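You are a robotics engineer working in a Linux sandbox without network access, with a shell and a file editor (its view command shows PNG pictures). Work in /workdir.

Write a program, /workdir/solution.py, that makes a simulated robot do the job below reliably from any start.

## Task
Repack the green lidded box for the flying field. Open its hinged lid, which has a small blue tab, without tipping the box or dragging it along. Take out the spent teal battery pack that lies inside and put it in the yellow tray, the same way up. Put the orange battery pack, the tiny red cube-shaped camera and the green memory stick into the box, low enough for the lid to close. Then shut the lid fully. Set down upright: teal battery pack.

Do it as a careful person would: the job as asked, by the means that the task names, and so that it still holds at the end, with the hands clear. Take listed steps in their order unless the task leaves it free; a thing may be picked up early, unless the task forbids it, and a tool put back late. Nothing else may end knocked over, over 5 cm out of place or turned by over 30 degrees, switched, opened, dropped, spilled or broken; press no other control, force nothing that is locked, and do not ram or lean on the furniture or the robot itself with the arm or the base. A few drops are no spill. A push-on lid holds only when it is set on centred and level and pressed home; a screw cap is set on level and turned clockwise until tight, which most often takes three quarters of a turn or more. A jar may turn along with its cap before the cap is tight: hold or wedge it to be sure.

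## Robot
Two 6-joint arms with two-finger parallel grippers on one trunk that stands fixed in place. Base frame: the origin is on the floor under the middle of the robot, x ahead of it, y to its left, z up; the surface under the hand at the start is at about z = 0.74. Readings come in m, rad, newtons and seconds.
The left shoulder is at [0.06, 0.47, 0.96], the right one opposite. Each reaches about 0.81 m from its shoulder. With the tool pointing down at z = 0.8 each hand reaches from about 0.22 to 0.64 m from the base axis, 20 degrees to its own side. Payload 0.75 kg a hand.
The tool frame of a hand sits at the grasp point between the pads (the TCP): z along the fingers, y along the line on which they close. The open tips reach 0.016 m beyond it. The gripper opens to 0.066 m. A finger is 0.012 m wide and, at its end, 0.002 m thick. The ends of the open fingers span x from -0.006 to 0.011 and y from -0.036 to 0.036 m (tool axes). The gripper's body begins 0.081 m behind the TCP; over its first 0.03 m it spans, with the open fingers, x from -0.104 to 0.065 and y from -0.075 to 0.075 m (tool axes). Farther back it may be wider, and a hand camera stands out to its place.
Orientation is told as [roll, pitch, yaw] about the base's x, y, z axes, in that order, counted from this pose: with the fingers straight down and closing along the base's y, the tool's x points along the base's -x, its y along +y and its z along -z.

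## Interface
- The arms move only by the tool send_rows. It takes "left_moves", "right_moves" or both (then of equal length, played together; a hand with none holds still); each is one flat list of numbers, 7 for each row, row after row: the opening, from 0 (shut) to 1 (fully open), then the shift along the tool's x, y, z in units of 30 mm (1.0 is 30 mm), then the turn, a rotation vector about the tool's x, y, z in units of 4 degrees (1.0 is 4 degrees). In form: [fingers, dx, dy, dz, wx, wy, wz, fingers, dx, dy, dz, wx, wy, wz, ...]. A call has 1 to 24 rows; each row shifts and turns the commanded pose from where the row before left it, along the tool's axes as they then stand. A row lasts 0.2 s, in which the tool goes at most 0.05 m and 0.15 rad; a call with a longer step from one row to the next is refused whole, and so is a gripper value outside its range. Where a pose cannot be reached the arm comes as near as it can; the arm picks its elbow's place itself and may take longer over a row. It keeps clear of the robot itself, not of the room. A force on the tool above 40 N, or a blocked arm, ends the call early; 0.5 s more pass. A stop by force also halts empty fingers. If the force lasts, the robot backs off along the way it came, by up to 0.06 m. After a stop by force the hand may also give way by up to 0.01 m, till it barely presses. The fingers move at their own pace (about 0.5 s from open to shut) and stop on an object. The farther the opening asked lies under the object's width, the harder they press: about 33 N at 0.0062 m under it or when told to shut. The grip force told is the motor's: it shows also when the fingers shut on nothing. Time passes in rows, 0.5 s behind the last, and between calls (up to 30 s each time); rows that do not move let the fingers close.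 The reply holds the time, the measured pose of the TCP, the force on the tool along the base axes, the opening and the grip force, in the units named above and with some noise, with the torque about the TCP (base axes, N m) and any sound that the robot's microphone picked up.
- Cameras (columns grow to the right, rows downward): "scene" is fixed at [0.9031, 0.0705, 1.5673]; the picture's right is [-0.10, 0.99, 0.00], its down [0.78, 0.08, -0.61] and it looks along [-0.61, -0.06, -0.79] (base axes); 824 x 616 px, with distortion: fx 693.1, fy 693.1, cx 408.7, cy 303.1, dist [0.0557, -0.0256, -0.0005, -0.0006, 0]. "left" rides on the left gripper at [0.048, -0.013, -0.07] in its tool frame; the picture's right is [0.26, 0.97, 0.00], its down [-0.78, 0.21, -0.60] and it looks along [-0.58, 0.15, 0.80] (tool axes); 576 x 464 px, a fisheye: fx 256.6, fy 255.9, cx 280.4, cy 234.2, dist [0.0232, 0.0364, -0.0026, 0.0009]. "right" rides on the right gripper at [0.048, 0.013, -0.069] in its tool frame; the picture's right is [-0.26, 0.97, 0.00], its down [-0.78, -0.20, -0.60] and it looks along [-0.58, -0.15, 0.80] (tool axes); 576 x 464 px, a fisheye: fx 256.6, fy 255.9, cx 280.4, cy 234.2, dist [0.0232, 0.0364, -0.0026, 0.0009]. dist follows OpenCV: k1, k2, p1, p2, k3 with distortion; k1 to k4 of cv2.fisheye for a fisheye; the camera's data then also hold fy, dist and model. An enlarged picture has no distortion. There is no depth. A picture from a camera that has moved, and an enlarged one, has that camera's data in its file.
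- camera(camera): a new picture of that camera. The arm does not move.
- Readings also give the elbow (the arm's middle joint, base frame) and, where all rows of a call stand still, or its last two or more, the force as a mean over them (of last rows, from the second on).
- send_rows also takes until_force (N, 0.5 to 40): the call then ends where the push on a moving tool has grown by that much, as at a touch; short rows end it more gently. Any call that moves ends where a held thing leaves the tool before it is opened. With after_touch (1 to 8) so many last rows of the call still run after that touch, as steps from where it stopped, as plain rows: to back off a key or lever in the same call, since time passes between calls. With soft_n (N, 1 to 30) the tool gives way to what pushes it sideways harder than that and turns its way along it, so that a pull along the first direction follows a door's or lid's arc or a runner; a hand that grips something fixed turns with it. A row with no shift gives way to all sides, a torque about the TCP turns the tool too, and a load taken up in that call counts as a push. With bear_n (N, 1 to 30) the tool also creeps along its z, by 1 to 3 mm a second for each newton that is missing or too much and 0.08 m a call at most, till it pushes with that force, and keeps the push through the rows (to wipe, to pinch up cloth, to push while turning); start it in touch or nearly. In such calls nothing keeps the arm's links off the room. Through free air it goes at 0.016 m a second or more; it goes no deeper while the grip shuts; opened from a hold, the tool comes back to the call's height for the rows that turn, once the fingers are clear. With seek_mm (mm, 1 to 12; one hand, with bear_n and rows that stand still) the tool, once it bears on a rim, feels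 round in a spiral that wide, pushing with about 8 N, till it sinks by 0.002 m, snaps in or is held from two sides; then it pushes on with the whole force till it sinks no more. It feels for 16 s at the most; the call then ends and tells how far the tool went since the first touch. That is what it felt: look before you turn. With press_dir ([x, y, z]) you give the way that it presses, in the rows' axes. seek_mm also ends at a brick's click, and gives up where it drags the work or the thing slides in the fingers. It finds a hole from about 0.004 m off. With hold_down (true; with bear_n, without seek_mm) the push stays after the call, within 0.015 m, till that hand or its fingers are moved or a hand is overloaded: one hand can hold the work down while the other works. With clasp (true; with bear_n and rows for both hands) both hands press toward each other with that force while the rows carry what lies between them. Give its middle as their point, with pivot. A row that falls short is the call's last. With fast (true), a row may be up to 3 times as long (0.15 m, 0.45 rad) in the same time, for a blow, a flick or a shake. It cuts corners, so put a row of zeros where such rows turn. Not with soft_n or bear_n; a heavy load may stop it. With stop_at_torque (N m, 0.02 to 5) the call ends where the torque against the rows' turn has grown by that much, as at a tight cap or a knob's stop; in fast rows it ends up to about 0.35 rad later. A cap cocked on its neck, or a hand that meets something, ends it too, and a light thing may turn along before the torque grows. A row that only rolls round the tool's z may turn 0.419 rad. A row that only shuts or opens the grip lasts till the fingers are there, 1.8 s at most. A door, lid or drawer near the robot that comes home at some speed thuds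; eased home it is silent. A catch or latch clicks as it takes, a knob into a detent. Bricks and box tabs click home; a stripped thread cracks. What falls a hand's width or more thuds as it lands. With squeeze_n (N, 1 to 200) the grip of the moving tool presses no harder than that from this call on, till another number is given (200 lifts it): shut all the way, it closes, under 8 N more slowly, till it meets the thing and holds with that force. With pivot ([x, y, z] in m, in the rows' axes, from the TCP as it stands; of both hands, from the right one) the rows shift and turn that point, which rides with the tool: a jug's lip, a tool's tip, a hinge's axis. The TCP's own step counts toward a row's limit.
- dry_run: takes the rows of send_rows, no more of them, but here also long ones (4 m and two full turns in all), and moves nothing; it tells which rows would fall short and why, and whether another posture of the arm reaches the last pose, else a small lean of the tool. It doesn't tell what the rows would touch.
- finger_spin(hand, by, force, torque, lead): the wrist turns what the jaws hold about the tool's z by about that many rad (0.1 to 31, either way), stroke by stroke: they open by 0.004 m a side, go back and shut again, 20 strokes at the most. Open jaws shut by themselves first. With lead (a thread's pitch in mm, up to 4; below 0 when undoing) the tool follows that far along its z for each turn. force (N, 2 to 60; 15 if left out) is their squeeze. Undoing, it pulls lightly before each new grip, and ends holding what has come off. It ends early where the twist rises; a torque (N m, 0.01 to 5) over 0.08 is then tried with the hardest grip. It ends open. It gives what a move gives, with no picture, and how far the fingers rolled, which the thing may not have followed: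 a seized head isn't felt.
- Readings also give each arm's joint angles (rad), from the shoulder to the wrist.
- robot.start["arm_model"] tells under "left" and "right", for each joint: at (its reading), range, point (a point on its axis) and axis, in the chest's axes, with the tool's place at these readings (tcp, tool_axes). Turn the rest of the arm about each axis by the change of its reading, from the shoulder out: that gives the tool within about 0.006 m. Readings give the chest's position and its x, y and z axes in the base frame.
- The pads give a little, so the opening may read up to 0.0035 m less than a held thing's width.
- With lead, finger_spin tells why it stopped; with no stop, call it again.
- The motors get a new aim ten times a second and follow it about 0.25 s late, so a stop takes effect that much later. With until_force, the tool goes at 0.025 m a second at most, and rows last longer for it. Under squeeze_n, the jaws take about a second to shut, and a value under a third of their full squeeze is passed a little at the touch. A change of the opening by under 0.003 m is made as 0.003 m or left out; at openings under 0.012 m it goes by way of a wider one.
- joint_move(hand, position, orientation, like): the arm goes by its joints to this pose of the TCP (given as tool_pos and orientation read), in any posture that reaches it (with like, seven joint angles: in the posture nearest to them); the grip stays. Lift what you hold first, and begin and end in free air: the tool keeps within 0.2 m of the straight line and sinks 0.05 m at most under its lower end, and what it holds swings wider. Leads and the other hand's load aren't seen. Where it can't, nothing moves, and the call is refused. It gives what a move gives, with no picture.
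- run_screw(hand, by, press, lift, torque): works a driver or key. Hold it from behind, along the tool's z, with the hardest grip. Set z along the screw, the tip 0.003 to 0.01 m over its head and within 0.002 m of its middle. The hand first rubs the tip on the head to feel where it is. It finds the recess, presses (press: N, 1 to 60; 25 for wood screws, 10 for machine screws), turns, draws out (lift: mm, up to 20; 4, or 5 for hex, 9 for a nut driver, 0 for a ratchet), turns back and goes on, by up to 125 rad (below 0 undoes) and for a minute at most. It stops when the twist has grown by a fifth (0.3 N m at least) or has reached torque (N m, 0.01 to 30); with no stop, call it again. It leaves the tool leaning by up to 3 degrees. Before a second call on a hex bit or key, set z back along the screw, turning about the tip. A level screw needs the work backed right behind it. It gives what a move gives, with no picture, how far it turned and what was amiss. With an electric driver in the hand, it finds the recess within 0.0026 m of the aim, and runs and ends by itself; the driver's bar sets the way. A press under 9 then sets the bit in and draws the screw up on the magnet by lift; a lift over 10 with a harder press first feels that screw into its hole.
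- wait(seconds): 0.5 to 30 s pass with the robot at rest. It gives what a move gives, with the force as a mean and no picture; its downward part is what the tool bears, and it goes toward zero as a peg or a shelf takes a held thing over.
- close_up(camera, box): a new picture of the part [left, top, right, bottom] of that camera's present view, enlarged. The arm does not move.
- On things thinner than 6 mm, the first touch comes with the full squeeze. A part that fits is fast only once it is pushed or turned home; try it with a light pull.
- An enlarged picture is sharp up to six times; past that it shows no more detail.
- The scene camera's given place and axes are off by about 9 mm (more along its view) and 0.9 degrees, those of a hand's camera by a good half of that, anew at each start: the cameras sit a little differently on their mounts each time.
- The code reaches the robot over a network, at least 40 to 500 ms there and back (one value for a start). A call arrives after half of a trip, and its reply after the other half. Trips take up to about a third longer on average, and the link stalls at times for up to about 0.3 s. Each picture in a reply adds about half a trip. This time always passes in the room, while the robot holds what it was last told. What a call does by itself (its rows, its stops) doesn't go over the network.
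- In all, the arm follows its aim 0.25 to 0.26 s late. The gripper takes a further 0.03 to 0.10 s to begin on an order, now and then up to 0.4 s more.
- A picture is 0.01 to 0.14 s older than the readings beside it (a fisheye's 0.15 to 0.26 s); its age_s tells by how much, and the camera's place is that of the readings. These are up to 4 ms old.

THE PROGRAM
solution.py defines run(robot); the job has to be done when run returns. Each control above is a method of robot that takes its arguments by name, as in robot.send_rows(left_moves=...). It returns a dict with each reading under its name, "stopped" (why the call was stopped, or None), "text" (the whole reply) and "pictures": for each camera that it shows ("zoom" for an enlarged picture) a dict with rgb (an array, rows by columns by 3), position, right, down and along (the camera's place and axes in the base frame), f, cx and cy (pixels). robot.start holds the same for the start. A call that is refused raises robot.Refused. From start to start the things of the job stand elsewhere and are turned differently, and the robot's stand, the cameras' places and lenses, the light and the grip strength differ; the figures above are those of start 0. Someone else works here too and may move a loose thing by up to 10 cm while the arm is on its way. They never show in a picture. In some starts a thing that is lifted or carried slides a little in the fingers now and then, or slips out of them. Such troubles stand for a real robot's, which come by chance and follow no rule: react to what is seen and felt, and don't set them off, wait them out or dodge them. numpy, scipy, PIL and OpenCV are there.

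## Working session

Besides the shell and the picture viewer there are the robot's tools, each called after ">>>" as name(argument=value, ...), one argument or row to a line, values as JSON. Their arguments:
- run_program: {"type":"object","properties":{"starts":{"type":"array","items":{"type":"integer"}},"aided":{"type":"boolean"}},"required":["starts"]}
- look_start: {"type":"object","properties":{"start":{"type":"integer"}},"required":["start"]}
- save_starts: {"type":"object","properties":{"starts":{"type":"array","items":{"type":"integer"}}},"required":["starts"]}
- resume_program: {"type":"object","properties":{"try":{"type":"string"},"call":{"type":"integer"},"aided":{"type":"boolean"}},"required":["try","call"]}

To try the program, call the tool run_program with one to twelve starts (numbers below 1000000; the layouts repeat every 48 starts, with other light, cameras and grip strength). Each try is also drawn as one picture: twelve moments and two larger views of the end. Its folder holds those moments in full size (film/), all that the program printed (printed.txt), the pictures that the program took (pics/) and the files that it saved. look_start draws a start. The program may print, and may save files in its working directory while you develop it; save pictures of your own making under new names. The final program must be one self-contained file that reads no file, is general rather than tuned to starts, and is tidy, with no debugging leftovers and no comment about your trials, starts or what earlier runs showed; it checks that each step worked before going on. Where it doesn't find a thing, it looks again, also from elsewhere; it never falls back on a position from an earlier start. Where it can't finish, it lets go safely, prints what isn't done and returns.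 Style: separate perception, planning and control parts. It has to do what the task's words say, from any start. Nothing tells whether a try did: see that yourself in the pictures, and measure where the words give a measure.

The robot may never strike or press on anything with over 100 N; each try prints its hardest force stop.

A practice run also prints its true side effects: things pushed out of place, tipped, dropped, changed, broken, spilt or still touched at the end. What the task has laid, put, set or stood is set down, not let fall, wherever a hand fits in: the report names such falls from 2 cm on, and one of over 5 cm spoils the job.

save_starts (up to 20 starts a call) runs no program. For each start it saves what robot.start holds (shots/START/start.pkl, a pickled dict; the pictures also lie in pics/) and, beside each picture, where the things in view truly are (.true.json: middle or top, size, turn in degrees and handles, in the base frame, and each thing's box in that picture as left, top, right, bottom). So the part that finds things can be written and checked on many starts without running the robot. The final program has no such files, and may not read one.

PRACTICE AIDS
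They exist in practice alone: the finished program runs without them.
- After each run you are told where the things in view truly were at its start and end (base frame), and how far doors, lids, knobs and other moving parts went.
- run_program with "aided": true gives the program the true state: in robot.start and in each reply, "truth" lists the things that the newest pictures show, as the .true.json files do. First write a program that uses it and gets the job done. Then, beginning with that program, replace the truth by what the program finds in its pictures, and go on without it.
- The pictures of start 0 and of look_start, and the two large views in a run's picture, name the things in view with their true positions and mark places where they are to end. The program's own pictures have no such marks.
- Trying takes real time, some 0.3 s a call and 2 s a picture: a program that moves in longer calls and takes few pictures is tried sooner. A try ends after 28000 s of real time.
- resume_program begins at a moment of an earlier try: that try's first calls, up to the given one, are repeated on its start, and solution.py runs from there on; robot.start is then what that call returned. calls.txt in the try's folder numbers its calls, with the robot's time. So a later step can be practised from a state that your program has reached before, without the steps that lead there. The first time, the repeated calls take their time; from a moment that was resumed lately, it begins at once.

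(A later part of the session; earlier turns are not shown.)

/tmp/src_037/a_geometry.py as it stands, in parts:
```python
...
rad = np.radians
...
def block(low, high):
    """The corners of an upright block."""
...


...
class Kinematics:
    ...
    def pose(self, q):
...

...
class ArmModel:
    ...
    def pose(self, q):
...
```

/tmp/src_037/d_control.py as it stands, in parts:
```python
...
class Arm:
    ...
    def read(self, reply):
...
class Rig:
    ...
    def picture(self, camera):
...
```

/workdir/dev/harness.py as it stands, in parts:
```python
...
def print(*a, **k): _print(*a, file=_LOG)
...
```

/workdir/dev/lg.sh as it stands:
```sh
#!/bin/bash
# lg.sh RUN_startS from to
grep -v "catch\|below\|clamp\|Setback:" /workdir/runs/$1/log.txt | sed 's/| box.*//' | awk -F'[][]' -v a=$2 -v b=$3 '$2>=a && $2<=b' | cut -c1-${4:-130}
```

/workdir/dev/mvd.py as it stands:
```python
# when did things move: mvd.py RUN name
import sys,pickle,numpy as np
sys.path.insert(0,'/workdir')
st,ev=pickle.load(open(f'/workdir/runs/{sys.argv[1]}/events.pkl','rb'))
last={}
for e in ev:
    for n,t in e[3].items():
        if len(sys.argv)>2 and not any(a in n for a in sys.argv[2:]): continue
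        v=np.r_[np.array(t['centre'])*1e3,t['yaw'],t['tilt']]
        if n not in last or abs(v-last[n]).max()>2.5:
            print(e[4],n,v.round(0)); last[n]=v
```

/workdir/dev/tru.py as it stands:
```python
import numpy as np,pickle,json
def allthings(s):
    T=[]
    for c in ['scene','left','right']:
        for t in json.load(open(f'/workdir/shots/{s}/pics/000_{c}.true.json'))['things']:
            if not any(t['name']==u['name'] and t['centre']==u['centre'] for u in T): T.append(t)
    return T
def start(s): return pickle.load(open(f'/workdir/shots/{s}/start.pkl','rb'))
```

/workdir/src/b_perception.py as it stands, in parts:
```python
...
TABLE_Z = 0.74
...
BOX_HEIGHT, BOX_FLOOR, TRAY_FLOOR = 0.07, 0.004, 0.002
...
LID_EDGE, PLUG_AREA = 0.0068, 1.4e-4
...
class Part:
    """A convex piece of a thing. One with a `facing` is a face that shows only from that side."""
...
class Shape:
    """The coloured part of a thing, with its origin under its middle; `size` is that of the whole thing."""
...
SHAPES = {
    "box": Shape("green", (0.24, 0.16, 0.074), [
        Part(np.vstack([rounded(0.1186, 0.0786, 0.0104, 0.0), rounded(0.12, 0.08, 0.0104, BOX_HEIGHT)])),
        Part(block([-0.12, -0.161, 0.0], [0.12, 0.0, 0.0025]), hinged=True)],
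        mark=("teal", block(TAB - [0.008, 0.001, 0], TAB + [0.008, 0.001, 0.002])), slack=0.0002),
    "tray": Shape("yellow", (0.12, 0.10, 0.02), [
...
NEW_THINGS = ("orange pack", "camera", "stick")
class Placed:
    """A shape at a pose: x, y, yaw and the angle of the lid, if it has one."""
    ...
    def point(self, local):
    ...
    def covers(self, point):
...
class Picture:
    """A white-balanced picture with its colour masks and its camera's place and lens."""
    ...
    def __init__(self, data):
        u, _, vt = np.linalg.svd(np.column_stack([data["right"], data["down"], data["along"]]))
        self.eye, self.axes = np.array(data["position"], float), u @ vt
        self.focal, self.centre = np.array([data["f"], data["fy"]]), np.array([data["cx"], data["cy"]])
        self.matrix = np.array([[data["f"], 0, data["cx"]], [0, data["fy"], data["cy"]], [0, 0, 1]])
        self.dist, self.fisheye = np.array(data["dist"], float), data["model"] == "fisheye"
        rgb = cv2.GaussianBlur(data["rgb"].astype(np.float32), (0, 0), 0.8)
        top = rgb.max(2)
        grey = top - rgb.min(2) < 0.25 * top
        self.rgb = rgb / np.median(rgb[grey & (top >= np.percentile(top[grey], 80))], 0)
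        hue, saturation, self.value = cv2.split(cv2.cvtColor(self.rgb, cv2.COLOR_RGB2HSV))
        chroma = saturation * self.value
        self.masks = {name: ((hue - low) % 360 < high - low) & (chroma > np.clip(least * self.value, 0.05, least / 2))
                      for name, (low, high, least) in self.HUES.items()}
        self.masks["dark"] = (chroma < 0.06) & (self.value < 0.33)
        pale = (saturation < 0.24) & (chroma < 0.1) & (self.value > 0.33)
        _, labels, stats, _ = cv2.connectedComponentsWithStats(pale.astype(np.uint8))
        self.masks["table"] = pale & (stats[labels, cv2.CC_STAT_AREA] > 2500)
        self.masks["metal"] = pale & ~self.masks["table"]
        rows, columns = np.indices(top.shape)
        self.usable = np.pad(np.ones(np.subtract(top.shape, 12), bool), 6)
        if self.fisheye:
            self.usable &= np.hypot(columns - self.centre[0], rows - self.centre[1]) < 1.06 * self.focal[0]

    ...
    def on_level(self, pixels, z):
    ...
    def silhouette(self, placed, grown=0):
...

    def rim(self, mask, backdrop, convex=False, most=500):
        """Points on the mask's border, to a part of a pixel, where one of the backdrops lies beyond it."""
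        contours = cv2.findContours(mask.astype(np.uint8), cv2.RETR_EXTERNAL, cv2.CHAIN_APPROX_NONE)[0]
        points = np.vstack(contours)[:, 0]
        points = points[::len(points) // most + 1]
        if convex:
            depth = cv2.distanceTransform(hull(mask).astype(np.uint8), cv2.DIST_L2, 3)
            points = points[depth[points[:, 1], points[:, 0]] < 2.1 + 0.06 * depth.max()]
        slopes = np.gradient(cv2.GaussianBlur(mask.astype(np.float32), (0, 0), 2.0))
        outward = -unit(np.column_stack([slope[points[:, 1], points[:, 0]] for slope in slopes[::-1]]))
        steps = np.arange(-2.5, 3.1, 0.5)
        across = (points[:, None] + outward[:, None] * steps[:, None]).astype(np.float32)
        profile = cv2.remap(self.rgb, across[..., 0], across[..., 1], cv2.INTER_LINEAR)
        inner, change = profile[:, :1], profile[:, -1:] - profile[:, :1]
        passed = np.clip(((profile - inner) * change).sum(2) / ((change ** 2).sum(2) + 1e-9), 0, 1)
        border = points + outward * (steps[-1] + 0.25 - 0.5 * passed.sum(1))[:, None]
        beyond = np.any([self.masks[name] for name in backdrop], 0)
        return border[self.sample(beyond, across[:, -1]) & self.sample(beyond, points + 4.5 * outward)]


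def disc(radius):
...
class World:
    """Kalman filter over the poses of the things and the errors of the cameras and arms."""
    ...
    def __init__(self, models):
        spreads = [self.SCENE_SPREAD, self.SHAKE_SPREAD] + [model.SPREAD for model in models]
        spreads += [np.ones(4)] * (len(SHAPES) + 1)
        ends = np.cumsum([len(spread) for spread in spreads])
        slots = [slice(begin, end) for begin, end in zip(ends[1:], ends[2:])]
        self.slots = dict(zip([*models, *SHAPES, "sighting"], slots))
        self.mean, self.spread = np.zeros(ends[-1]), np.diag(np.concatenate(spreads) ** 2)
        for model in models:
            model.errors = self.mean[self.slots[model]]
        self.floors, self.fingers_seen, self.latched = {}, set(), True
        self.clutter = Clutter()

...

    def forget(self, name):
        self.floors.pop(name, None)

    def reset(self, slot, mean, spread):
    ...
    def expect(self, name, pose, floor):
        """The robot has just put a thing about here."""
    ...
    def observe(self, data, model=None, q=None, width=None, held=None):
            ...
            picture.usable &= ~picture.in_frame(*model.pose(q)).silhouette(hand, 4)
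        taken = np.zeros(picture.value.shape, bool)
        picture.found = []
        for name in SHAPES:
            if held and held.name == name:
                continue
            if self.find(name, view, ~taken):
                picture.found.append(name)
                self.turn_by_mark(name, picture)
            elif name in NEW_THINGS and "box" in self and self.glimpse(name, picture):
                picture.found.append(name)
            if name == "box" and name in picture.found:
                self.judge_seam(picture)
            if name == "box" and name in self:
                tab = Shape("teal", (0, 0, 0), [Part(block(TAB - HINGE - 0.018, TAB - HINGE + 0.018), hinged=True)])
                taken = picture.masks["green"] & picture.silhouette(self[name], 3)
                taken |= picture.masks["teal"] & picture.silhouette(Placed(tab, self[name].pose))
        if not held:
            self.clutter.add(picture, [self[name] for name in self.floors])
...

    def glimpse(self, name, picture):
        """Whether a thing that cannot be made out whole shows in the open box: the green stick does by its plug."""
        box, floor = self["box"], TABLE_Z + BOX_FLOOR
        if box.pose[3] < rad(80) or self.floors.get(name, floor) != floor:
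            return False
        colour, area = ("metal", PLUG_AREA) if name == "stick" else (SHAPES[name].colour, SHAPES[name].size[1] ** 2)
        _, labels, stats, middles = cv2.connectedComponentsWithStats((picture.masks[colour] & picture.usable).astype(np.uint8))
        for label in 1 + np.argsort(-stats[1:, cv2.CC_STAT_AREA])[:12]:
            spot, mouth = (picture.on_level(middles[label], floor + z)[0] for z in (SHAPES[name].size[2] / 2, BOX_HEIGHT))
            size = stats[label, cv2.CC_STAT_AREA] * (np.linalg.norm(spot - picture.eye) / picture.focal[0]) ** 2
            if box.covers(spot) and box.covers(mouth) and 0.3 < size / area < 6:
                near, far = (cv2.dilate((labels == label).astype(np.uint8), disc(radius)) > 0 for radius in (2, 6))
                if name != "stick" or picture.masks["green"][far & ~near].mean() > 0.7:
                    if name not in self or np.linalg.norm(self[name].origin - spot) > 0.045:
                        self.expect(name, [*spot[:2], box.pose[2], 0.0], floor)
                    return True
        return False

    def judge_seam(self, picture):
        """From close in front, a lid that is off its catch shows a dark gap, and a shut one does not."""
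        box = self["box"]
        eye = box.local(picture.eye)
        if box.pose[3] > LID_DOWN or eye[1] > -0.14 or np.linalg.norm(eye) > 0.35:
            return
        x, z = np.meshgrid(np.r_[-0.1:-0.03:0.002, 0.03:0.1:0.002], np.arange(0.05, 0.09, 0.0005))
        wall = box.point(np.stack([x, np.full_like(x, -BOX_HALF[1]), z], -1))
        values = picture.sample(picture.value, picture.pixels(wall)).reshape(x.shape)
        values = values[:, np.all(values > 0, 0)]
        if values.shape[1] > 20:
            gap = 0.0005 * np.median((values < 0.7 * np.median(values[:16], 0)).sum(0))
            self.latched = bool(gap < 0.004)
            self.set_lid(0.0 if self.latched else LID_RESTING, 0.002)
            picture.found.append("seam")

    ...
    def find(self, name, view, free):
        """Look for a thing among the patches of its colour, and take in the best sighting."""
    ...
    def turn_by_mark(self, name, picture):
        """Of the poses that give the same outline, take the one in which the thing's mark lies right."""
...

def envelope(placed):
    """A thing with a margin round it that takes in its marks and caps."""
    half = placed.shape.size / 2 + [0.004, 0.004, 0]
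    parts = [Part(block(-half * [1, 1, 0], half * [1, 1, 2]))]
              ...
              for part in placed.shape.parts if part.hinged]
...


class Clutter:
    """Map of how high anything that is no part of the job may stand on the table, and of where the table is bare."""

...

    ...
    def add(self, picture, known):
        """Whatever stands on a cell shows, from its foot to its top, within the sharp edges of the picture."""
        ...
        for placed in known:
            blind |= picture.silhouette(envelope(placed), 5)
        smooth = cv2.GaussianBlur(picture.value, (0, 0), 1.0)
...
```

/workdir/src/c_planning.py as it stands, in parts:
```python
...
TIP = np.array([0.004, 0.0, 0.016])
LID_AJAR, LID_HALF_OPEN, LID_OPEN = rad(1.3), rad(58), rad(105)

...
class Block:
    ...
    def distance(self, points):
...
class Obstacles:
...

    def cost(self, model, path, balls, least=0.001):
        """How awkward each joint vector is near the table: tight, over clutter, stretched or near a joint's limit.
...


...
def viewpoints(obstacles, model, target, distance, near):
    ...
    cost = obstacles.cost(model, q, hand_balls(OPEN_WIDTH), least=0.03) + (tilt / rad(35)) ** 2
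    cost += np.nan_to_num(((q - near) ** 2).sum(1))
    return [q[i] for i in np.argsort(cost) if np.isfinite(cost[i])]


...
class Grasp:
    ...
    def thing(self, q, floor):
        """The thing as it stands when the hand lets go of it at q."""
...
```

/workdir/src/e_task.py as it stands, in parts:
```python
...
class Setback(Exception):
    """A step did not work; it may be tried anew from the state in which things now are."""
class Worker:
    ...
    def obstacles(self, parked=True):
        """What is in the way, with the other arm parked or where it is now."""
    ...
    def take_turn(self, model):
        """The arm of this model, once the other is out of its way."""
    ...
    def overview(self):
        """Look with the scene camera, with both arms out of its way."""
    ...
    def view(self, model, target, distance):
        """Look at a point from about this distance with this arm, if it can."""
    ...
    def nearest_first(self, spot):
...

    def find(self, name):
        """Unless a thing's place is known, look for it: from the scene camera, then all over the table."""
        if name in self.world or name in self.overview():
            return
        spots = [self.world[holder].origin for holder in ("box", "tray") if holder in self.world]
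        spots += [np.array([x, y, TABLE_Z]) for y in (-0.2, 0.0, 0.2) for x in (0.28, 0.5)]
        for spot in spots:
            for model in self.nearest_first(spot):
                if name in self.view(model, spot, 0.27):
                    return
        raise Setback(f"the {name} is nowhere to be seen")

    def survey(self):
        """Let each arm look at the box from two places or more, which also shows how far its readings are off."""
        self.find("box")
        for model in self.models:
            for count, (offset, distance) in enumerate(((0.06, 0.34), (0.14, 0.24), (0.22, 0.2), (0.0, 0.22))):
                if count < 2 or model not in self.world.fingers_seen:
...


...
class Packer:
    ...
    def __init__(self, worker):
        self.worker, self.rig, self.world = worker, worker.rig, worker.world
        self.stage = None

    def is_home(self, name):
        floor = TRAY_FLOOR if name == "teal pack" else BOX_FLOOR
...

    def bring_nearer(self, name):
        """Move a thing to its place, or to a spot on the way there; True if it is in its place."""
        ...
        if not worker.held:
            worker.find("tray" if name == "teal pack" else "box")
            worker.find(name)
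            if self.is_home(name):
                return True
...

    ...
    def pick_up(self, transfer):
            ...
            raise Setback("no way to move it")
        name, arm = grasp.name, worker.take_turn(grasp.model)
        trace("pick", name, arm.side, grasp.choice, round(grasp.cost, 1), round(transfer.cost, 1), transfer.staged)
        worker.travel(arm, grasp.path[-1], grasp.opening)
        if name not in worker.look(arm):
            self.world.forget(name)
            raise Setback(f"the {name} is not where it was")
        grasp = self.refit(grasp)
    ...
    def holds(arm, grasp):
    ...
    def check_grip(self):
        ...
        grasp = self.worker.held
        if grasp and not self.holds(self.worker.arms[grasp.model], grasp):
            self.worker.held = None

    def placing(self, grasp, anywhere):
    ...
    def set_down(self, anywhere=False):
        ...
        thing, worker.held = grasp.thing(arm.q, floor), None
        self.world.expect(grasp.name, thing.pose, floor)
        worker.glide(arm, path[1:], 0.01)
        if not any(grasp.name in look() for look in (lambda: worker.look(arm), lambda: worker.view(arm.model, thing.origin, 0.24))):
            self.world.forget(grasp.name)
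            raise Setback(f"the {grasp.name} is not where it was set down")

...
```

View /workdir/v/a.png

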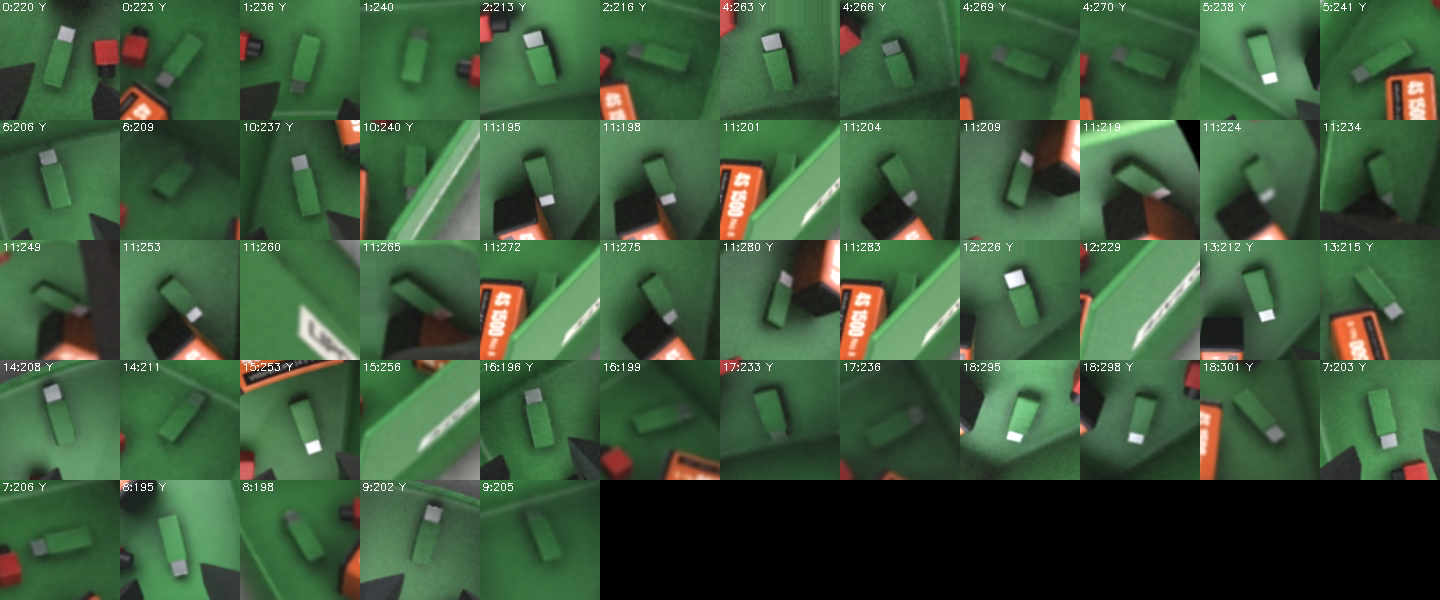

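```bash
cd /workdir/dev; export OMP_NUM_THREADS=1; cat > pl2.py <<'EOF'
from load import *
D=pickle.load(open('/tmp/in_038.pkl','rb'))+pickle.load(open('/tmp/in_039.pkl','rb'))
def cands(p,box,others):
    sat=1-p.rgb.min(2)/np.maximum(p.rgb.max(2),1e-3)
    free=p.usable.copy()
    for o in others: free&=~p.silhouette(Placed(Shape('',o.shape.size,[Part(block(-o.shape.size/2*[1,1,0],o.shape.size/2*[1,1,2]))]),o.pose,o.floor),1)
    m=(sat<0.27)&(p.value>0.13)&free
    _,labels,stats,mids=cv2.connectedComponentsWithStats(m.astype(np.uint8))
    floor=TABLE_Z+BOX_FLOOR
    spots,mouths=p.on_level(mids,floor+0.004),p.on_level(mids,floor+BOX_HEIGHT)
    for l in range(1,len(mids)):
        size=stats[l,4]*(np.linalg.norm(spots[l]-p.eye)/p.focal[0])**2/PLUG_AREA
        if 0.2<size<4 and box.covers(spots[l]) and box.covers(mouths[l]):
            b=(labels==l); near,far=(cv2.dilate(b.astype(np.uint8),disc(r))>0 for r in(2,6))
            ring=far&~near
            g=p.masks['green'][ring&free].mean() if (ring&free).any() else 0
            yield spots[l],size,g,(ring&free).sum()/ring.sum(),np.median(p.value[b])/np.median(p.value[ring]),stats[l,4]/stats[l,2]/stats[l,3]
tp=0;vis=0
for d in D:
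    T=d['T']; s=T.get('memory stick')
    box=Placed(SHAPES['box'],*d['things']['box']); c=np.array(s['centre']) if s else np.zeros(3)
    p=Picture(d['data']); p.eye,p.axes=d['eye'],d['axes']; p.usable=np.unpackbits(d['usable'])[:p.value.size].reshape(p.value.shape)>0
    inb=d['held']!='stick' and box.covers(c) and 0.746<c[2]<0.755
    if d['held']=='stick': continue
    others=[Placed(SHAPES[n],*d['things'][n]) for n in('orange pack','teal pack','camera') if n in d['things']]
    hit=False
    for spot,*f in cands(p,box,others):
        good=inb and np.linalg.norm(spot[:2]-c[:2])<0.035
        if f[1]>0.5: print('TP' if good else 'FP',d['run'][9:],d['call'],d['held'],np.round(f,2).tolist())
EOF
python pl2.py > /tmp/o.txt; grep -c TP /tmp/o.txt; grep TP /tmp/o.txt | cut -c4- | paste - - | cut -c1-150; grep FP /tmp/o.txt | head -60
```

```text
43
0 220 None [1.7, 1.0, 1.0, 1.97, 0.66]	0 223 None [1.16, 0.99, 0.97, 1.39, 0.7]
1 236 None [0.76, 1.0, 0.77, 0.93, 0.74]	1 240 None [0.25, 1.0, 1.0, 0.98, 0.79]
2 213 None [1.41, 1.0, 1.0, 1.66, 0.67]	2 216 None [0.74, 1.0, 0.97, 0.94, 0.79]
4 263 None [1.63, 0.98, 1.0, 1.73, 0.62]	4 263 None [0.57, 0.97, 1.0, 0.5, 0.37]
4 266 None [0.98, 1.0, 1.0, 1.28, 0.65]	4 269 None [0.84, 1.0, 0.99, 0.99, 0.72]
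4 270 None [0.84, 1.0, 1.0, 0.97, 0.79]	5 238 None [1.05, 1.0, 1.0, 1.77, 0.81]
5 241 None [0.82, 1.0, 1.0, 1.24, 0.62]	6 206 None [1.42, 1.0, 1.0, 1.64, 0.74]
6 209 None [0.42, 1.0, 1.0, 0.84, 0.54]	10 237 None [1.22, 1.0, 1.0, 1.75, 0.74]
10 240 None [0.44, 1.0, 1.0, 0.9, 0.66]	11 195 None [0.26, 1.0, 0.71, 0.64, 0.22]
11 204 None [0.9, 1.0, 0.66, 1.78, 0.62]	11 209 None [0.32, 1.0, 0.64, 0.67, 0.53]
11 219 None [0.53, 1.0, 0.59, 0.71, 0.14]	11 234 None [0.38, 1.0, 0.57, 1.29, 0.53]
11 253 None [1.6, 0.93, 0.62, 1.38, 0.46]	11 265 None [0.2, 1.0, 0.36, 0.74, 0.52]
11 265 None [1.69, 1.0, 0.45, 0.99, 0.25]	11 275 None [1.0, 0.99, 0.64, 1.77, 0.52]
12 226 None [1.74, 1.0, 1.0, 2.19, 0.68]	13 212 None [1.07, 1.0, 1.0, 2.28, 0.75]
13 215 None [1.36, 1.0, 0.75, 1.56, 0.62]	14 208 None [1.73, 1.0, 1.0, 1.59, 0.72]
15 253 None [1.36, 1.0, 1.0, 1.94, 0.7]	16 196 None [1.22, 1.0, 1.0, 1.5, 0.75]
16 199 None [0.67, 1.0, 1.0, 1.08, 0.76]	17 233 None [0.55, 1.0, 1.0, 1.15, 0.6]
17 236 None [1.57, 1.0, 1.0, 1.18, 0.72]	18 295 None [0.89, 1.0, 1.0, 1.8, 0.72]
18 298 None [1.08, 1.0, 1.0, 2.0, 0.76]	18 301 None [1.44, 1.0, 1.0, 1.49, 0.65]
7 203 None [1.2, 1.0, 1.0, 1.39, 0.78]	7 206 None [0.99, 1.0, 1.0, 1.15, 0.74]
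8 195 None [1.15, 1.0, 1.0, 1.27, 0.8]	8 198 None [0.63, 1.0, 1.0, 0.85, 0.67]
9 202 None [2.28, 1.0, 1.0, 1.08, 0.64]	
FP 0 88 None [2.02, 0.78, 1.0, 0.91, 0.47]
FP 0 88 None [0.32, 0.72, 1.0, 0.97, 0.38]
FP 0 88 None [0.35, 0.87, 1.0, 1.04, 0.53]
FP 0 88 None [1.1, 0.99, 0.63, 0.69, 0.45]
FP 0 95 None [0.63, 0.69, 1.0, 0.94, 0.44]
FP 0 95 None [1.36, 0.86, 1.0, 0.98, 0.25]
FP 0 95 None [0.4, 1.0, 0.54, 0.91, 0.24]
FP 0 95 None [0.86, 0.71, 0.65, 0.77, 0.42]
FP 0 135 orange pack [3.47, 0.91, 1.0, 0.78, 0.48]
FP 0 155 None [1.27, 1.0, 0.67, 0.98, 0.37]
FP 0 155 None [0.56, 0.74, 0.79, 0.93, 0.42]
FP 0 178 camera [0.24, 0.97, 0.3, 0.78, 0.28]
FP 0 191 None [0.23, 0.96, 0.26, 0.78, 0.5]
FP 0 191 None [0.38, 0.78, 0.38, 0.65, 0.36]
FP 0 220 None [0.35, 0.9, 0.66, 0.9, 0.39]
FP 0 220 None [0.23, 0.98, 0.34, 1.05, 0.12]
FP 0 223 None [0.45, 1.0, 0.54, 0.58, 0.2]
FP 1 158 None [0.38, 1.0, 1.0, 1.16, 0.4]
FP 1 165 None [2.55, 1.0, 1.0, 1.01, 0.45]
FP 1 165 None [0.35, 1.0, 0.55, 0.99, 0.27]
FP 1 165 None [1.1, 1.0, 1.0, 1.07, 0.49]
FP 1 183 None [0.25, 0.76, 1.0, 1.07, 0.48]
FP 1 183 None [1.45, 0.57, 0.64, 0.9, 0.34]
FP 1 186 None [0.32, 0.99, 0.66, 1.02, 0.33]
FP 1 191 None [0.44, 0.92, 0.53, 0.85, 0.37]
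FP 1 191 None [0.34, 0.87, 0.55, 0.81, 0.27]
FP 1 198 camera [0.89, 1.0, 0.79, 1.25, 0.47]
FP 1 198 camera [0.42, 0.77, 0.83, 1.32, 0.39]
FP 1 208 None [1.34, 1.0, 0.79, 1.31, 0.38]
FP 1 208 None [0.88, 0.86, 0.82, 1.34, 0.35]
FP 2 93 None [0.68, 0.96, 1.0, 0.89, 0.47]
FP 2 93 None [2.21, 0.97, 1.0, 0.86, 0.45]
FP 2 99 None [1.76, 0.89, 0.82, 0.86, 0.45]
FP 2 99 None [2.81, 0.92, 1.0, 0.88, 0.51]
FP 2 99 None [0.26, 0.89, 1.0, 1.12, 0.52]
FP 2 99 None [0.47, 1.0, 0.52, 0.73, 0.25]
FP 2 99 None [0.25, 0.77, 0.53, 0.68, 0.35]
FP 2 146 None [3.98, 1.0, 0.57, 0.83, 0.35]
FP 2 146 None [1.25, 0.67, 0.61, 0.8, 0.38]
FP 2 171 camera [0.2, 0.98, 0.54, 1.06, 0.24]
FP 2 171 camera [0.48, 0.81, 0.99, 1.08, 0.62]
FP 2 171 camera [2.48, 1.0, 0.58, 1.04, 0.2]
FP 2 171 camera [1.01, 1.0, 1.0, 1.11, 0.48]
FP 2 183 None [0.31, 1.0, 0.58, 1.12, 0.26]
FP 2 183 None [0.35, 0.81, 1.0, 1.11, 0.59]
FP 2 183 None [1.95, 1.0, 0.59, 1.1, 0.2]
FP 2 183 None [0.89, 1.0, 1.0, 1.17, 0.61]
FP 2 183 None [0.24, 0.77, 0.39, 0.92, 0.21]
FP 4 92 None [2.82, 0.88, 1.0, 0.81, 0.48]
FP 4 92 None [0.67, 0.95, 1.0, 1.03, 0.4]
FP 4 92 None [1.52, 0.89, 1.0, 0.94, 0.29]
FP 4 92 None [0.22, 0.59, 1.0, 0.95, 0.44]
FP 4 92 None [0.6, 0.83, 0.58, 0.75, 0.61]
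FP 4 99 None [0.23, 0.57, 0.8, 1.06, 0.39]
FP 4 99 None [0.21, 0.78, 0.7, 1.02, 0.42]
FP 4 99 None [0.45, 0.78, 0.75, 1.08, 0.53]
FP 4 99 None [0.23, 0.59, 1.0, 0.96, 0.4]
FP 4 99 None [0.47, 1.0, 0.54, 0.69, 0.25]
FP 4 99 None [0.79, 0.99, 0.58, 0.72, 0.48]
FP 4 151 None [0.9, 0.97, 1.0, 0.8, 0.49]
```

```bash
cd /workdir/dev; export OMP_NUM_THREADS=1; python - <<'EOF'
import re
s=open('pl2.py').read()
s=s.replace("sat=1-p.rgb.min(2)/np.maximum(p.rgb.max(2),1e-3)","sat=1-(p.rgb[...,0]+p.rgb[...,2])/2/np.maximum(p.rgb[...,1],1e-3)")
s=s.replace("m=(sat<0.27)&(p.value>0.13)&free","m=(abs(sat)<0.2)&(p.value>0.13)&free")
s=s.replace("stats[l,4]/stats[l,2]/stats[l,3]","stats[l,4]/stats[l,2]/stats[l,3],np.median(sat[ring&free])-np.median(sat[b])")
s=s.replace("if f[1]>0.5:","if f[1]>0.7 and f[5]>0.15:")
open('pl2.py','w').write(s)
EOF
python pl2.py 2>/dev/null > /tmp/o.txt; grep -c TP /tmp/o.txt; grep TP /tmp/o.txt | cut -c4- | paste - - | cut -c1-150; grep -c FP /tmp/o.txt; grep FP /tmp/o.txt | awk -F, '$5>0.4'| cut -c4- | paste - - | head -40
```

```text
39
0 220 None [1.33, 1.0, 1.0, 2.28, 0.76, 0.34]	0 223 None [1.02, 0.99, 0.99, 1.42, 0.68, 0.33]
1 236 None [0.54, 1.0, 0.81, 0.93, 0.69, 0.25]	2 213 None [1.28, 1.0, 1.0, 1.7, 0.67, 0.33]
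2 216 None [0.58, 1.0, 0.98, 0.97, 0.76, 0.32]	4 263 None [1.43, 0.97, 1.0, 1.67, 0.71, 0.33]
4 263 None [0.26, 0.96, 1.0, 0.54, 0.35, 0.17]	4 266 None [0.91, 1.0, 1.0, 1.29, 0.68, 0.29]
4 269 None [0.67, 1.0, 1.0, 1.0, 0.7, 0.32]	4 270 None [0.66, 1.0, 1.0, 0.98, 0.69, 0.32]
5 238 None [0.98, 1.0, 1.0, 1.81, 0.75, 0.31]	5 241 None [0.69, 1.0, 1.0, 1.26, 0.62, 0.3]
6 206 None [1.24, 1.0, 1.0, 1.67, 0.78, 0.3]	10 237 None [1.13, 1.0, 1.0, 1.77, 0.76, 0.36]
10 240 None [0.39, 1.0, 1.0, 0.9, 0.75, 0.32]	11 204 None [0.76, 1.0, 0.67, 1.87, 0.61, 0.3]
11 209 None [0.86, 0.94, 0.61, 2.1, 0.65, 0.3]	11 224 None [1.03, 0.93, 0.65, 1.71, 0.65, 0.22]
11 234 None [0.26, 1.0, 0.58, 1.3, 0.72, 0.26]	11 253 None [0.99, 0.93, 0.66, 2.16, 0.59, 0.28]
11 265 None [0.76, 0.86, 0.54, 1.52, 0.41, 0.28]	11 275 None [0.81, 1.0, 0.65, 1.92, 0.61, 0.32]
11 280 None [0.88, 0.9, 0.63, 2.05, 0.66, 0.29]	12 226 None [1.53, 1.0, 1.0, 2.24, 0.72, 0.32]
13 212 None [0.98, 1.0, 1.0, 2.35, 0.73, 0.31]	13 215 None [1.19, 1.0, 0.85, 1.67, 0.63, 0.34]
14 208 None [1.46, 1.0, 1.0, 1.82, 0.71, 0.29]	15 253 None [1.14, 1.0, 1.0, 2.1, 0.71, 0.31]
16 196 None [1.12, 1.0, 1.0, 1.51, 0.72, 0.33]	16 199 None [0.38, 1.0, 1.0, 1.08, 0.84, 0.24]
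17 236 None [1.04, 1.0, 1.0, 1.24, 0.65, 0.18]	18 295 None [0.83, 1.0, 1.0, 1.82, 0.67, 0.28]
18 298 None [1.01, 1.0, 1.0, 2.08, 0.71, 0.27]	18 301 None [1.19, 1.0, 1.0, 1.6, 0.62, 0.29]
7 203 None [1.1, 1.0, 1.0, 1.41, 0.75, 0.37]	7 206 None [0.85, 1.0, 1.0, 1.18, 0.78, 0.36]
8 195 None [1.09, 1.0, 1.0, 1.29, 0.83, 0.4]	8 198 None [0.43, 1.0, 1.0, 0.86, 0.83, 0.32]
9 202 None [1.67, 1.0, 1.0, 1.5, 0.7, 0.24]	
15
5 94 None [3.96, 1.0, 0.77, 1.75, 0.69, 0.43]	12 98 None [3.78, 1.0, 0.74, 1.72, 0.74, 0.42]
12 162 None [1.34, 1.0, 0.56, 1.81, 0.55, 0.41]	15 179 camera [0.32, 0.99, 0.59, 1.5, 0.47, 0.18]
15 189 None [0.5, 0.98, 0.59, 1.45, 0.42, 0.16]	18 237 None [0.86, 1.0, 0.32, 0.69, 0.48, 0.31]
```

```bash
cd /workdir/dev; export OMP_NUM_THREADS=1; python mvd.py 039_start18 "memory stick"; ./lg.sh 039_start18 205 275; python rp.py 039_start18/ $(./lg.sh 039_start18 216 275 | grep " see " | sed 's/\[\([0-9]*\)\].*/\1/' | head -9) > /dev/null
```

```text
0 memory stick [387. 218. 744.  82.   0.]
215 memory stick [388. 216. 744.  93.   0.]
219 memory stick [404. 207. 744.  -2. 180.]
287 memory stick [528. 124. 835.  19. 159.]
292 memory stick [527. 141. 748.  33. 180.]
329 memory stick [526. 146. 748.  33. 180.]
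[206] see left  box(-2,-2,-0)lid105.4/105.1 sti(-2,-5,-0)
[213] see left  sti(-2,-5,-0)
[214] down [0.4 1.1 1.7] 
[215] shut 16.0 [ 0.9 -0.   0.8] 
[216] !! stopped in row 20 (left hand): the held thing left the tool; the commanded pose is now the measured one [] [0. 0. 0.] [ 3
[216] SETBACK the left arm was stopped  
[219] see scene  box(-2,-2,-0)lid105.6/105.1 tra(-3,-2,0) ora(-2,-2,0) tea(-4,-1,-0) cam(-2,-0,-1)
[223] see left  box(-2,-2,-0)lid105.6/105.1 tra(-4,-1,0) ora(-2,-2,-0) tea(-4,-2,-0) cam(-2,-1,-0)
[229] see right  box(-2,-1,-0)lid105.7/105.1 ora(-2,-4,-0) cam(-2,-1,-0)
[232] see right  box(-2,-1,-0)lid105.7/105.1 tra(-4,-2,0) ora(-2,-4,-0) tea(-2,-1,0)
[237] see left  box(-2,-1,0)lid105.7/105.1 tra(-4,-1,0) tea(-3,-2,0)
[242] see right  box(-2,-1,0)lid105.7/105.1 tra(-4,-4,0) ora(-3,-4,0) tea(-3,-2,-0)
[247] see left  tra(-4,-3,-0) tea(-2,-2,-0)
[252] see right  box(-2,-1,0)lid105.7/105.1 tra(-3,-3,-0) ora(-3,-5,1) tea(-2,-2,1) cam(-2,-0,-0)
[257] see left  tra(-4,-2,0) tea(-2,-3,0)
[260] see left  box(-2,-1,0)lid105.7/105.1 tra(-4,-1,0) ora(-3,-2,0) cam(-2,-0,179)
[265] see right  box(-1,-1,0)lid105.7/105.1 tra(-3,-2,1) ora(-3,-3,-0) tea(-1,-2,0) sti(-16,-3,-1) cam(-2,-0,179)
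[266] pick stick left [  0. -50.   0.   0.  -0.   0.] 2.8 6.3 False 
[271] see left  sti(-7,-2,-0)
```

View /workdir/v/a.png

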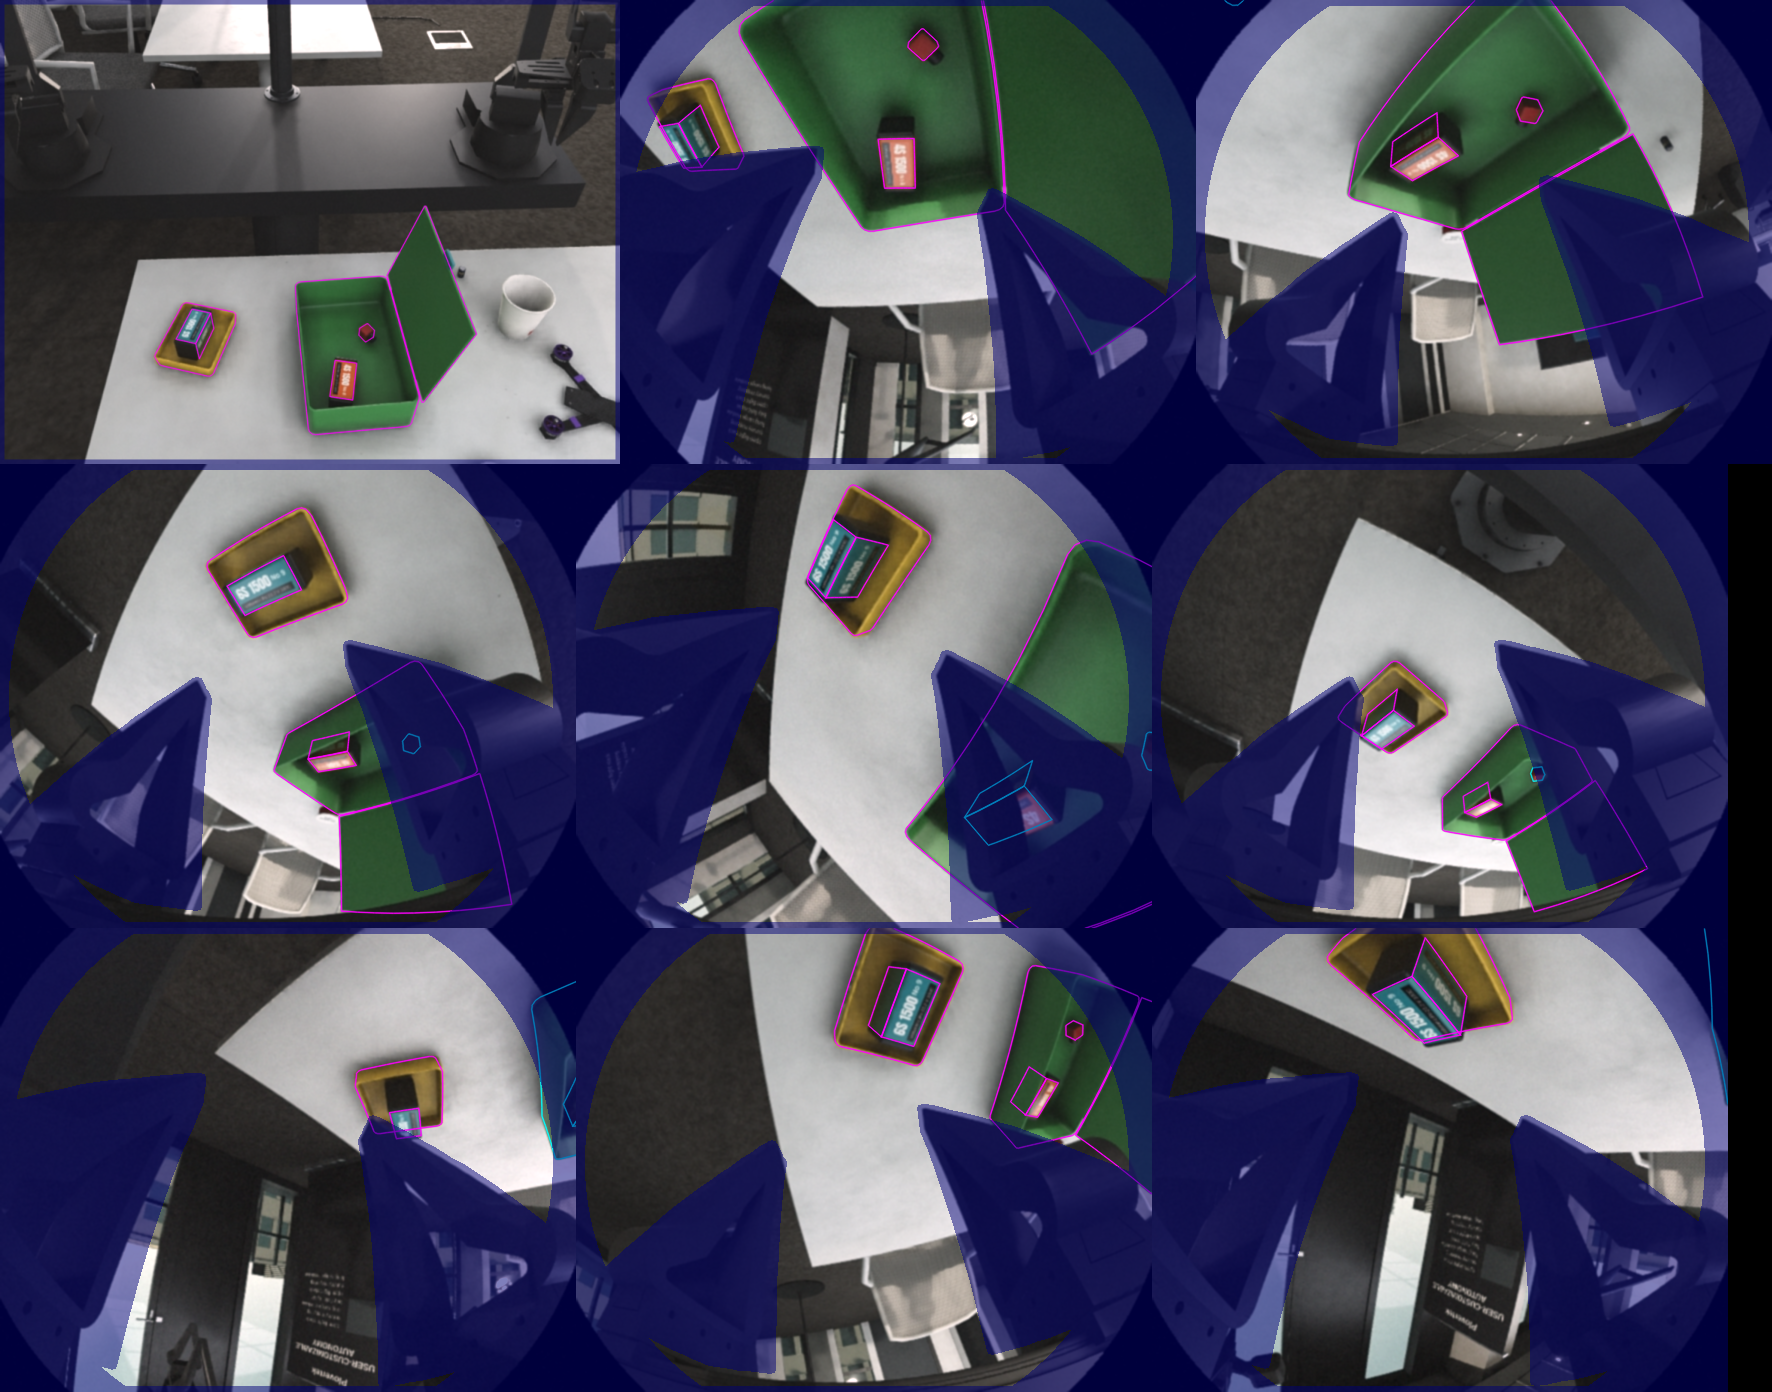

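```bash
cd /workdir; cp -r src /tmp/src_040; python - <<'EOF'
p='src/b_perception.py'; s=open(p).read()
s=s.replace('''        self.masks["metal"] = pale & ~self.masks["table"]
''','')
s=s.replace('''        self.floors, self.fingers_seen, self.latched = {}, set(), True
''','''        self.floors, self.leads, self.handled = {}, {}, set()
        self.fingers_seen, self.latched = set(), True
''')
s=s.replace('''    def forget(self, name):
        self.floors.pop(name, None)
''','''    def forget(self, name, hand=None):
        """A thing's place is no longer known. It is likely near where it was, or under the hand that had it."""
        spot = self[name].origin if hand is None else hand
        self.leads[name] = np.array([*spot[:2], TABLE_Z])
        self.floors.pop(name, None)
        if hand is not None:
            self.handled.add(name)
''')
s=s.replace('''                self.turn_by_mark(name, picture)
            elif name in NEW_THINGS and "box" in self and self.glimpse(name, picture):
''','''                self.turn_by_mark(name, picture)
            elif name in NEW_THINGS and name in self.handled and self.glimpse(name, picture):
''')
a=s.index('    def glimpse(self'); b=s.index('    def judge_seam')
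s=s[:a]+'''    def glimpse(self, name, picture):
        """Whether a thing that cannot be made out whole shows in the open box: the green stick does by its plug."""
        box, floor, shape = self["box"], TABLE_Z + BOX_FLOOR, SHAPES[name]
        if box.pose[3] < rad(80) or self.floors.get(name, floor) != floor:
            return False
        if name == "stick":
            others = [picture.silhouette(bulk(self[other]), 1) for other in self.floors if other not in ("box", name)]
            specks, area = picture.grey_specks(picture.usable & ~np.any(others, 0)), PLUG_AREA
        else:
            specks, area = picture.masks[shape.colour] & picture.usable, shape.size[1] ** 2
        _, _, stats, middles = cv2.connectedComponentsWithStats(specks.astype(np.uint8))
        for label in 1 + np.argsort(-stats[1:, cv2.CC_STAT_AREA])[:12]:
            spot, mouth = (picture.on_level(middles[label], floor + z)[0] for z in (0.7 * shape.size[2], BOX_HEIGHT))
            size = stats[label, cv2.CC_STAT_AREA] * (np.linalg.norm(spot - picture.eye) / picture.focal[0]) ** 2
            if box.covers(spot) and box.covers(mouth) and 0.3 < size / area < (3 if name == "stick" else 6):
                if name not in self or np.linalg.norm(self[name].origin - spot) > 0.06:
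                    self.expect(name, [*spot[:2], box.pose[2], 0.0], floor)
                return True
        return False

'''+s[b:]
s=s.replace('''    def rim(self, mask''','''    def grey_specks(self, free):
        """The mask of the small, compact grey patches that lie amid green."""
        green = 1 - self.rgb[..., ::2].mean(2) / np.maximum(self.rgb[..., 1], 1e-3)
        grey = (abs(green) < 0.2) & (self.value > 0.13) & free
        _, labels, stats, _ = cv2.connectedComponentsWithStats(grey.astype(np.uint8))
        width, height, area = stats[:, 2:].T
        specks = np.zeros(grey.shape, bool)
        for label in np.flatnonzero((area > 12) & (area < 1500) & (area > 0.56 * width * height)):
            speck = labels == label
            near, far = (cv2.dilate(speck.astype(np.uint8), disc(radius)) > 0 for radius in (2, 6))
            ring = far & ~near & free
            if ring.any() and self.masks["green"][ring].mean() > 0.8:
                specks |= speck & (np.median(green[ring]) - np.median(green[speck]) > 0.17)
        return specks

    def rim(self, mask''')
a=s.index('def envelope(placed)'); b=s.index('class Clutter')
s=s[:a]+'''def bulk(placed, margin=0.0):
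    """A thing as a plain block that takes in its marks and caps."""
    half = placed.shape.size / 2 + [margin, margin, 0]
    parts = [Part(block(-half * [1, 1, 0], half * [1, 1, 2]))]
    parts += [Part(block(part.low - [0.004, 0.014, 0.004], part.high + 0.005), hinged=True)
              for part in placed.shape.parts if part.hinged]
    return Placed(Shape(placed.shape.colour, placed.shape.size, parts), placed.pose, placed.floor)


'''+s[b:]
s=s.replace("envelope(placed), 5","bulk(placed, 0.004), 5")
open(p,'w').write(s)

p='src/c_planning.py'; s=open(p).read()
s=s.replace("LID_AJAR, LID_HALF_OPEN, LID_OPEN = rad(1.3), rad(58), rad(105)","LID_HALF_OPEN, LID_OPEN = rad(58), rad(105)")
s=s.replace('''    cost += np.nan_to_num(((q - near) ** 2).sum(1))
''','''    cost += np.nan_to_num(((q - near) ** 2).sum(1)) + 6 * obstacles.hide(target, target - distance * sight)
''')
s=s.replace('''    def cost(self, model, path, balls, least=0.001):''','''    def hide(self, target, eyes):
        """For each eye, whether something stands between it and a point."""
        lines = np.linspace(eyes, target, 40, axis=1)[:, :-3].reshape(-1, 3)
        gaps = np.min([block.distance(lines) for block in self.blocks], 0)
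        return gaps.reshape(len(eyes), -1).min(1) < 0.008

    def cost(self, model, path, balls, least=0.001):''')
open(p,'w').write(s)

p='src/e_task.py'; s=open(p).read()
a=s.index('    def find(self, name)'); b=s.index('    def survey')
s=s[:a]+'''    def find(self, name):
        """Unless a thing's place is known, look for it: from the scene camera, then all over the table,
        beginning where it was lost."""
        if name in self.world or name in self.overview():
            return
        spots = [self.world[holder].origin for holder in ("box", "tray") if holder in self.world]
        spots += [np.array([x, y, TABLE_Z]) for y in (0.12, 0.28, -0.06, -0.24) for x in (0.3, 0.5)]
        if name in self.world.leads:
            lead = self.world.leads[name]
            spots = sorted([lead, *spots], key=lambda spot: np.linalg.norm(spot - lead))
        for arm_rank in (0, 1):
            for spot in spots:
                if name in self.view(self.nearest_first(spot)[arm_rank], spot, 0.27):
                    return
        raise Setback(f"the {name} is nowhere to be seen")

'''+s[b:]
s=s.replace('''        self.world.forget(name)
        if not self.holds(arm, grasp):''','''        self.world.forget(name, hand=arm.point())
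        if not self.holds(arm, grasp):''')
s=s.replace('''        if grasp and not self.holds(self.worker.arms[grasp.model], grasp):
            self.worker.held = None
''','''        arm = grasp and self.worker.arms[grasp.model]
        if grasp and not self.holds(arm, grasp):
            self.worker.held = None
            self.world.forget(grasp.name, hand=arm.point())
''')
open(p,'w').write(s)
EOF
grep -n "envelope\|metal\|LID_AJAR" src/*.py dev/*.py | grep -v "^dev/old" | head
```

```text
(no output)
```

```bash
cd /workdir; python - <<'EOF'
p='src/b_perception.py'; s=open(p).read()
s=s.replace('''        spot = self[name].origin if hand is None else hand
''','''        spot = self.mean[self.slots[name]] if hand is None else hand
''')
open(p,'w').write(s)
p='src/e_task.py'; s=open(p).read()
s=s.replace('''        self.stage = None

    def is_home''','''        self.stage, self.boxed = None, {}

    def is_home''')
s=s.replace('''            worker.find("tray" if name == "teal pack" else "box")
            worker.find(name)
''','''            worker.find("tray" if name == "teal pack" else "box")
            self.locate(name)
''')
s=s.replace('''    def bring_nearer(self, name):''','''    def locate(self, name):
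        """Find a thing. One that was let go on the floor of the box and shows nowhere else lies hidden there."""
        try:
            self.worker.find(name)
        except Setback:
            if name not in self.boxed:
                raise
            self.world.expect(name, self.boxed[name].pose, self.boxed[name].floor)

    def bring_nearer(self, name):''')
s=s.replace('''        self.world.expect(grasp.name, thing.pose, floor)
''','''        self.world.expect(grasp.name, thing.pose, floor)
        if grasp.name in NEW_THINGS and self.is_home(grasp.name):
            self.boxed[grasp.name] = thing
''')
s=s.replace('''        name, arm = grasp.name, worker.take_turn(grasp.model)
''','''        name, arm = grasp.name, worker.take_turn(grasp.model)
        self.boxed.pop(name, None)
''')
open(p,'w').write(s)
EOF
cd dev; export OMP_NUM_THREADS=1; cat > pl3.py <<'EOF'
from load import *
import types
D=pickle.load(open('/tmp/in_038.pkl','rb'))+pickle.load(open('/tmp/in_039.pkl','rb'))
n=0;t0=time.time()
for d in D:
    T=d['T']; s=T.get('memory stick')
    if d['held']=='stick': continue
    w=World([])
    for k,(pose,floor) in d['things'].items():
        if k!='stick': w.expect(k,pose,floor)
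    c=np.array(s['centre']) if s else np.zeros(3)
    p=Picture(d['data']); p.eye,p.axes=d['eye'],d['axes']; p.usable=np.unpackbits(d['usable'])[:p.value.size].reshape(p.value.shape)>0
    if w.glimpse('stick',p):
        if np.linalg.norm(w['stick'].origin-c)<0.035: n+=1
        else: print('FP',d['run'],d['call'],d['held'])
print(n,len(D),time.time()-t0)
EOF
python pl3.py; ./lg.sh 039_start7 160 185
```

```text
36 413 26.923856019973755
[160] see left  box(4,3,0)lid105.2/105.5 tra(6,1,0) ora(3,3,0) tea(6,-8,2)
[160] placing 6.3 0.744 
[165] touch [ 1.8 -1.2  4.1] 17.9 
[166] touch [ 2.9 -2.2  7.1] 17.9 
[171] see left  box(3,3,0)lid105.2/105.5 tra(6,0,0) ora(3,3,1) tea(6,-7,2) cam(3,2,2)
[173] pick stick right [  0.  30.   6. -36.   0.   0.] 5.3 7.2 False 
[177] see right  sti(-1,6,0)
[177] SETBACK the stick does not lie as planned  
[177] pick stick right [  0.  30.   6. -36.   0.   0.] 30.3 32.3 False 
[180] see right  sti(-1,6,1)
```

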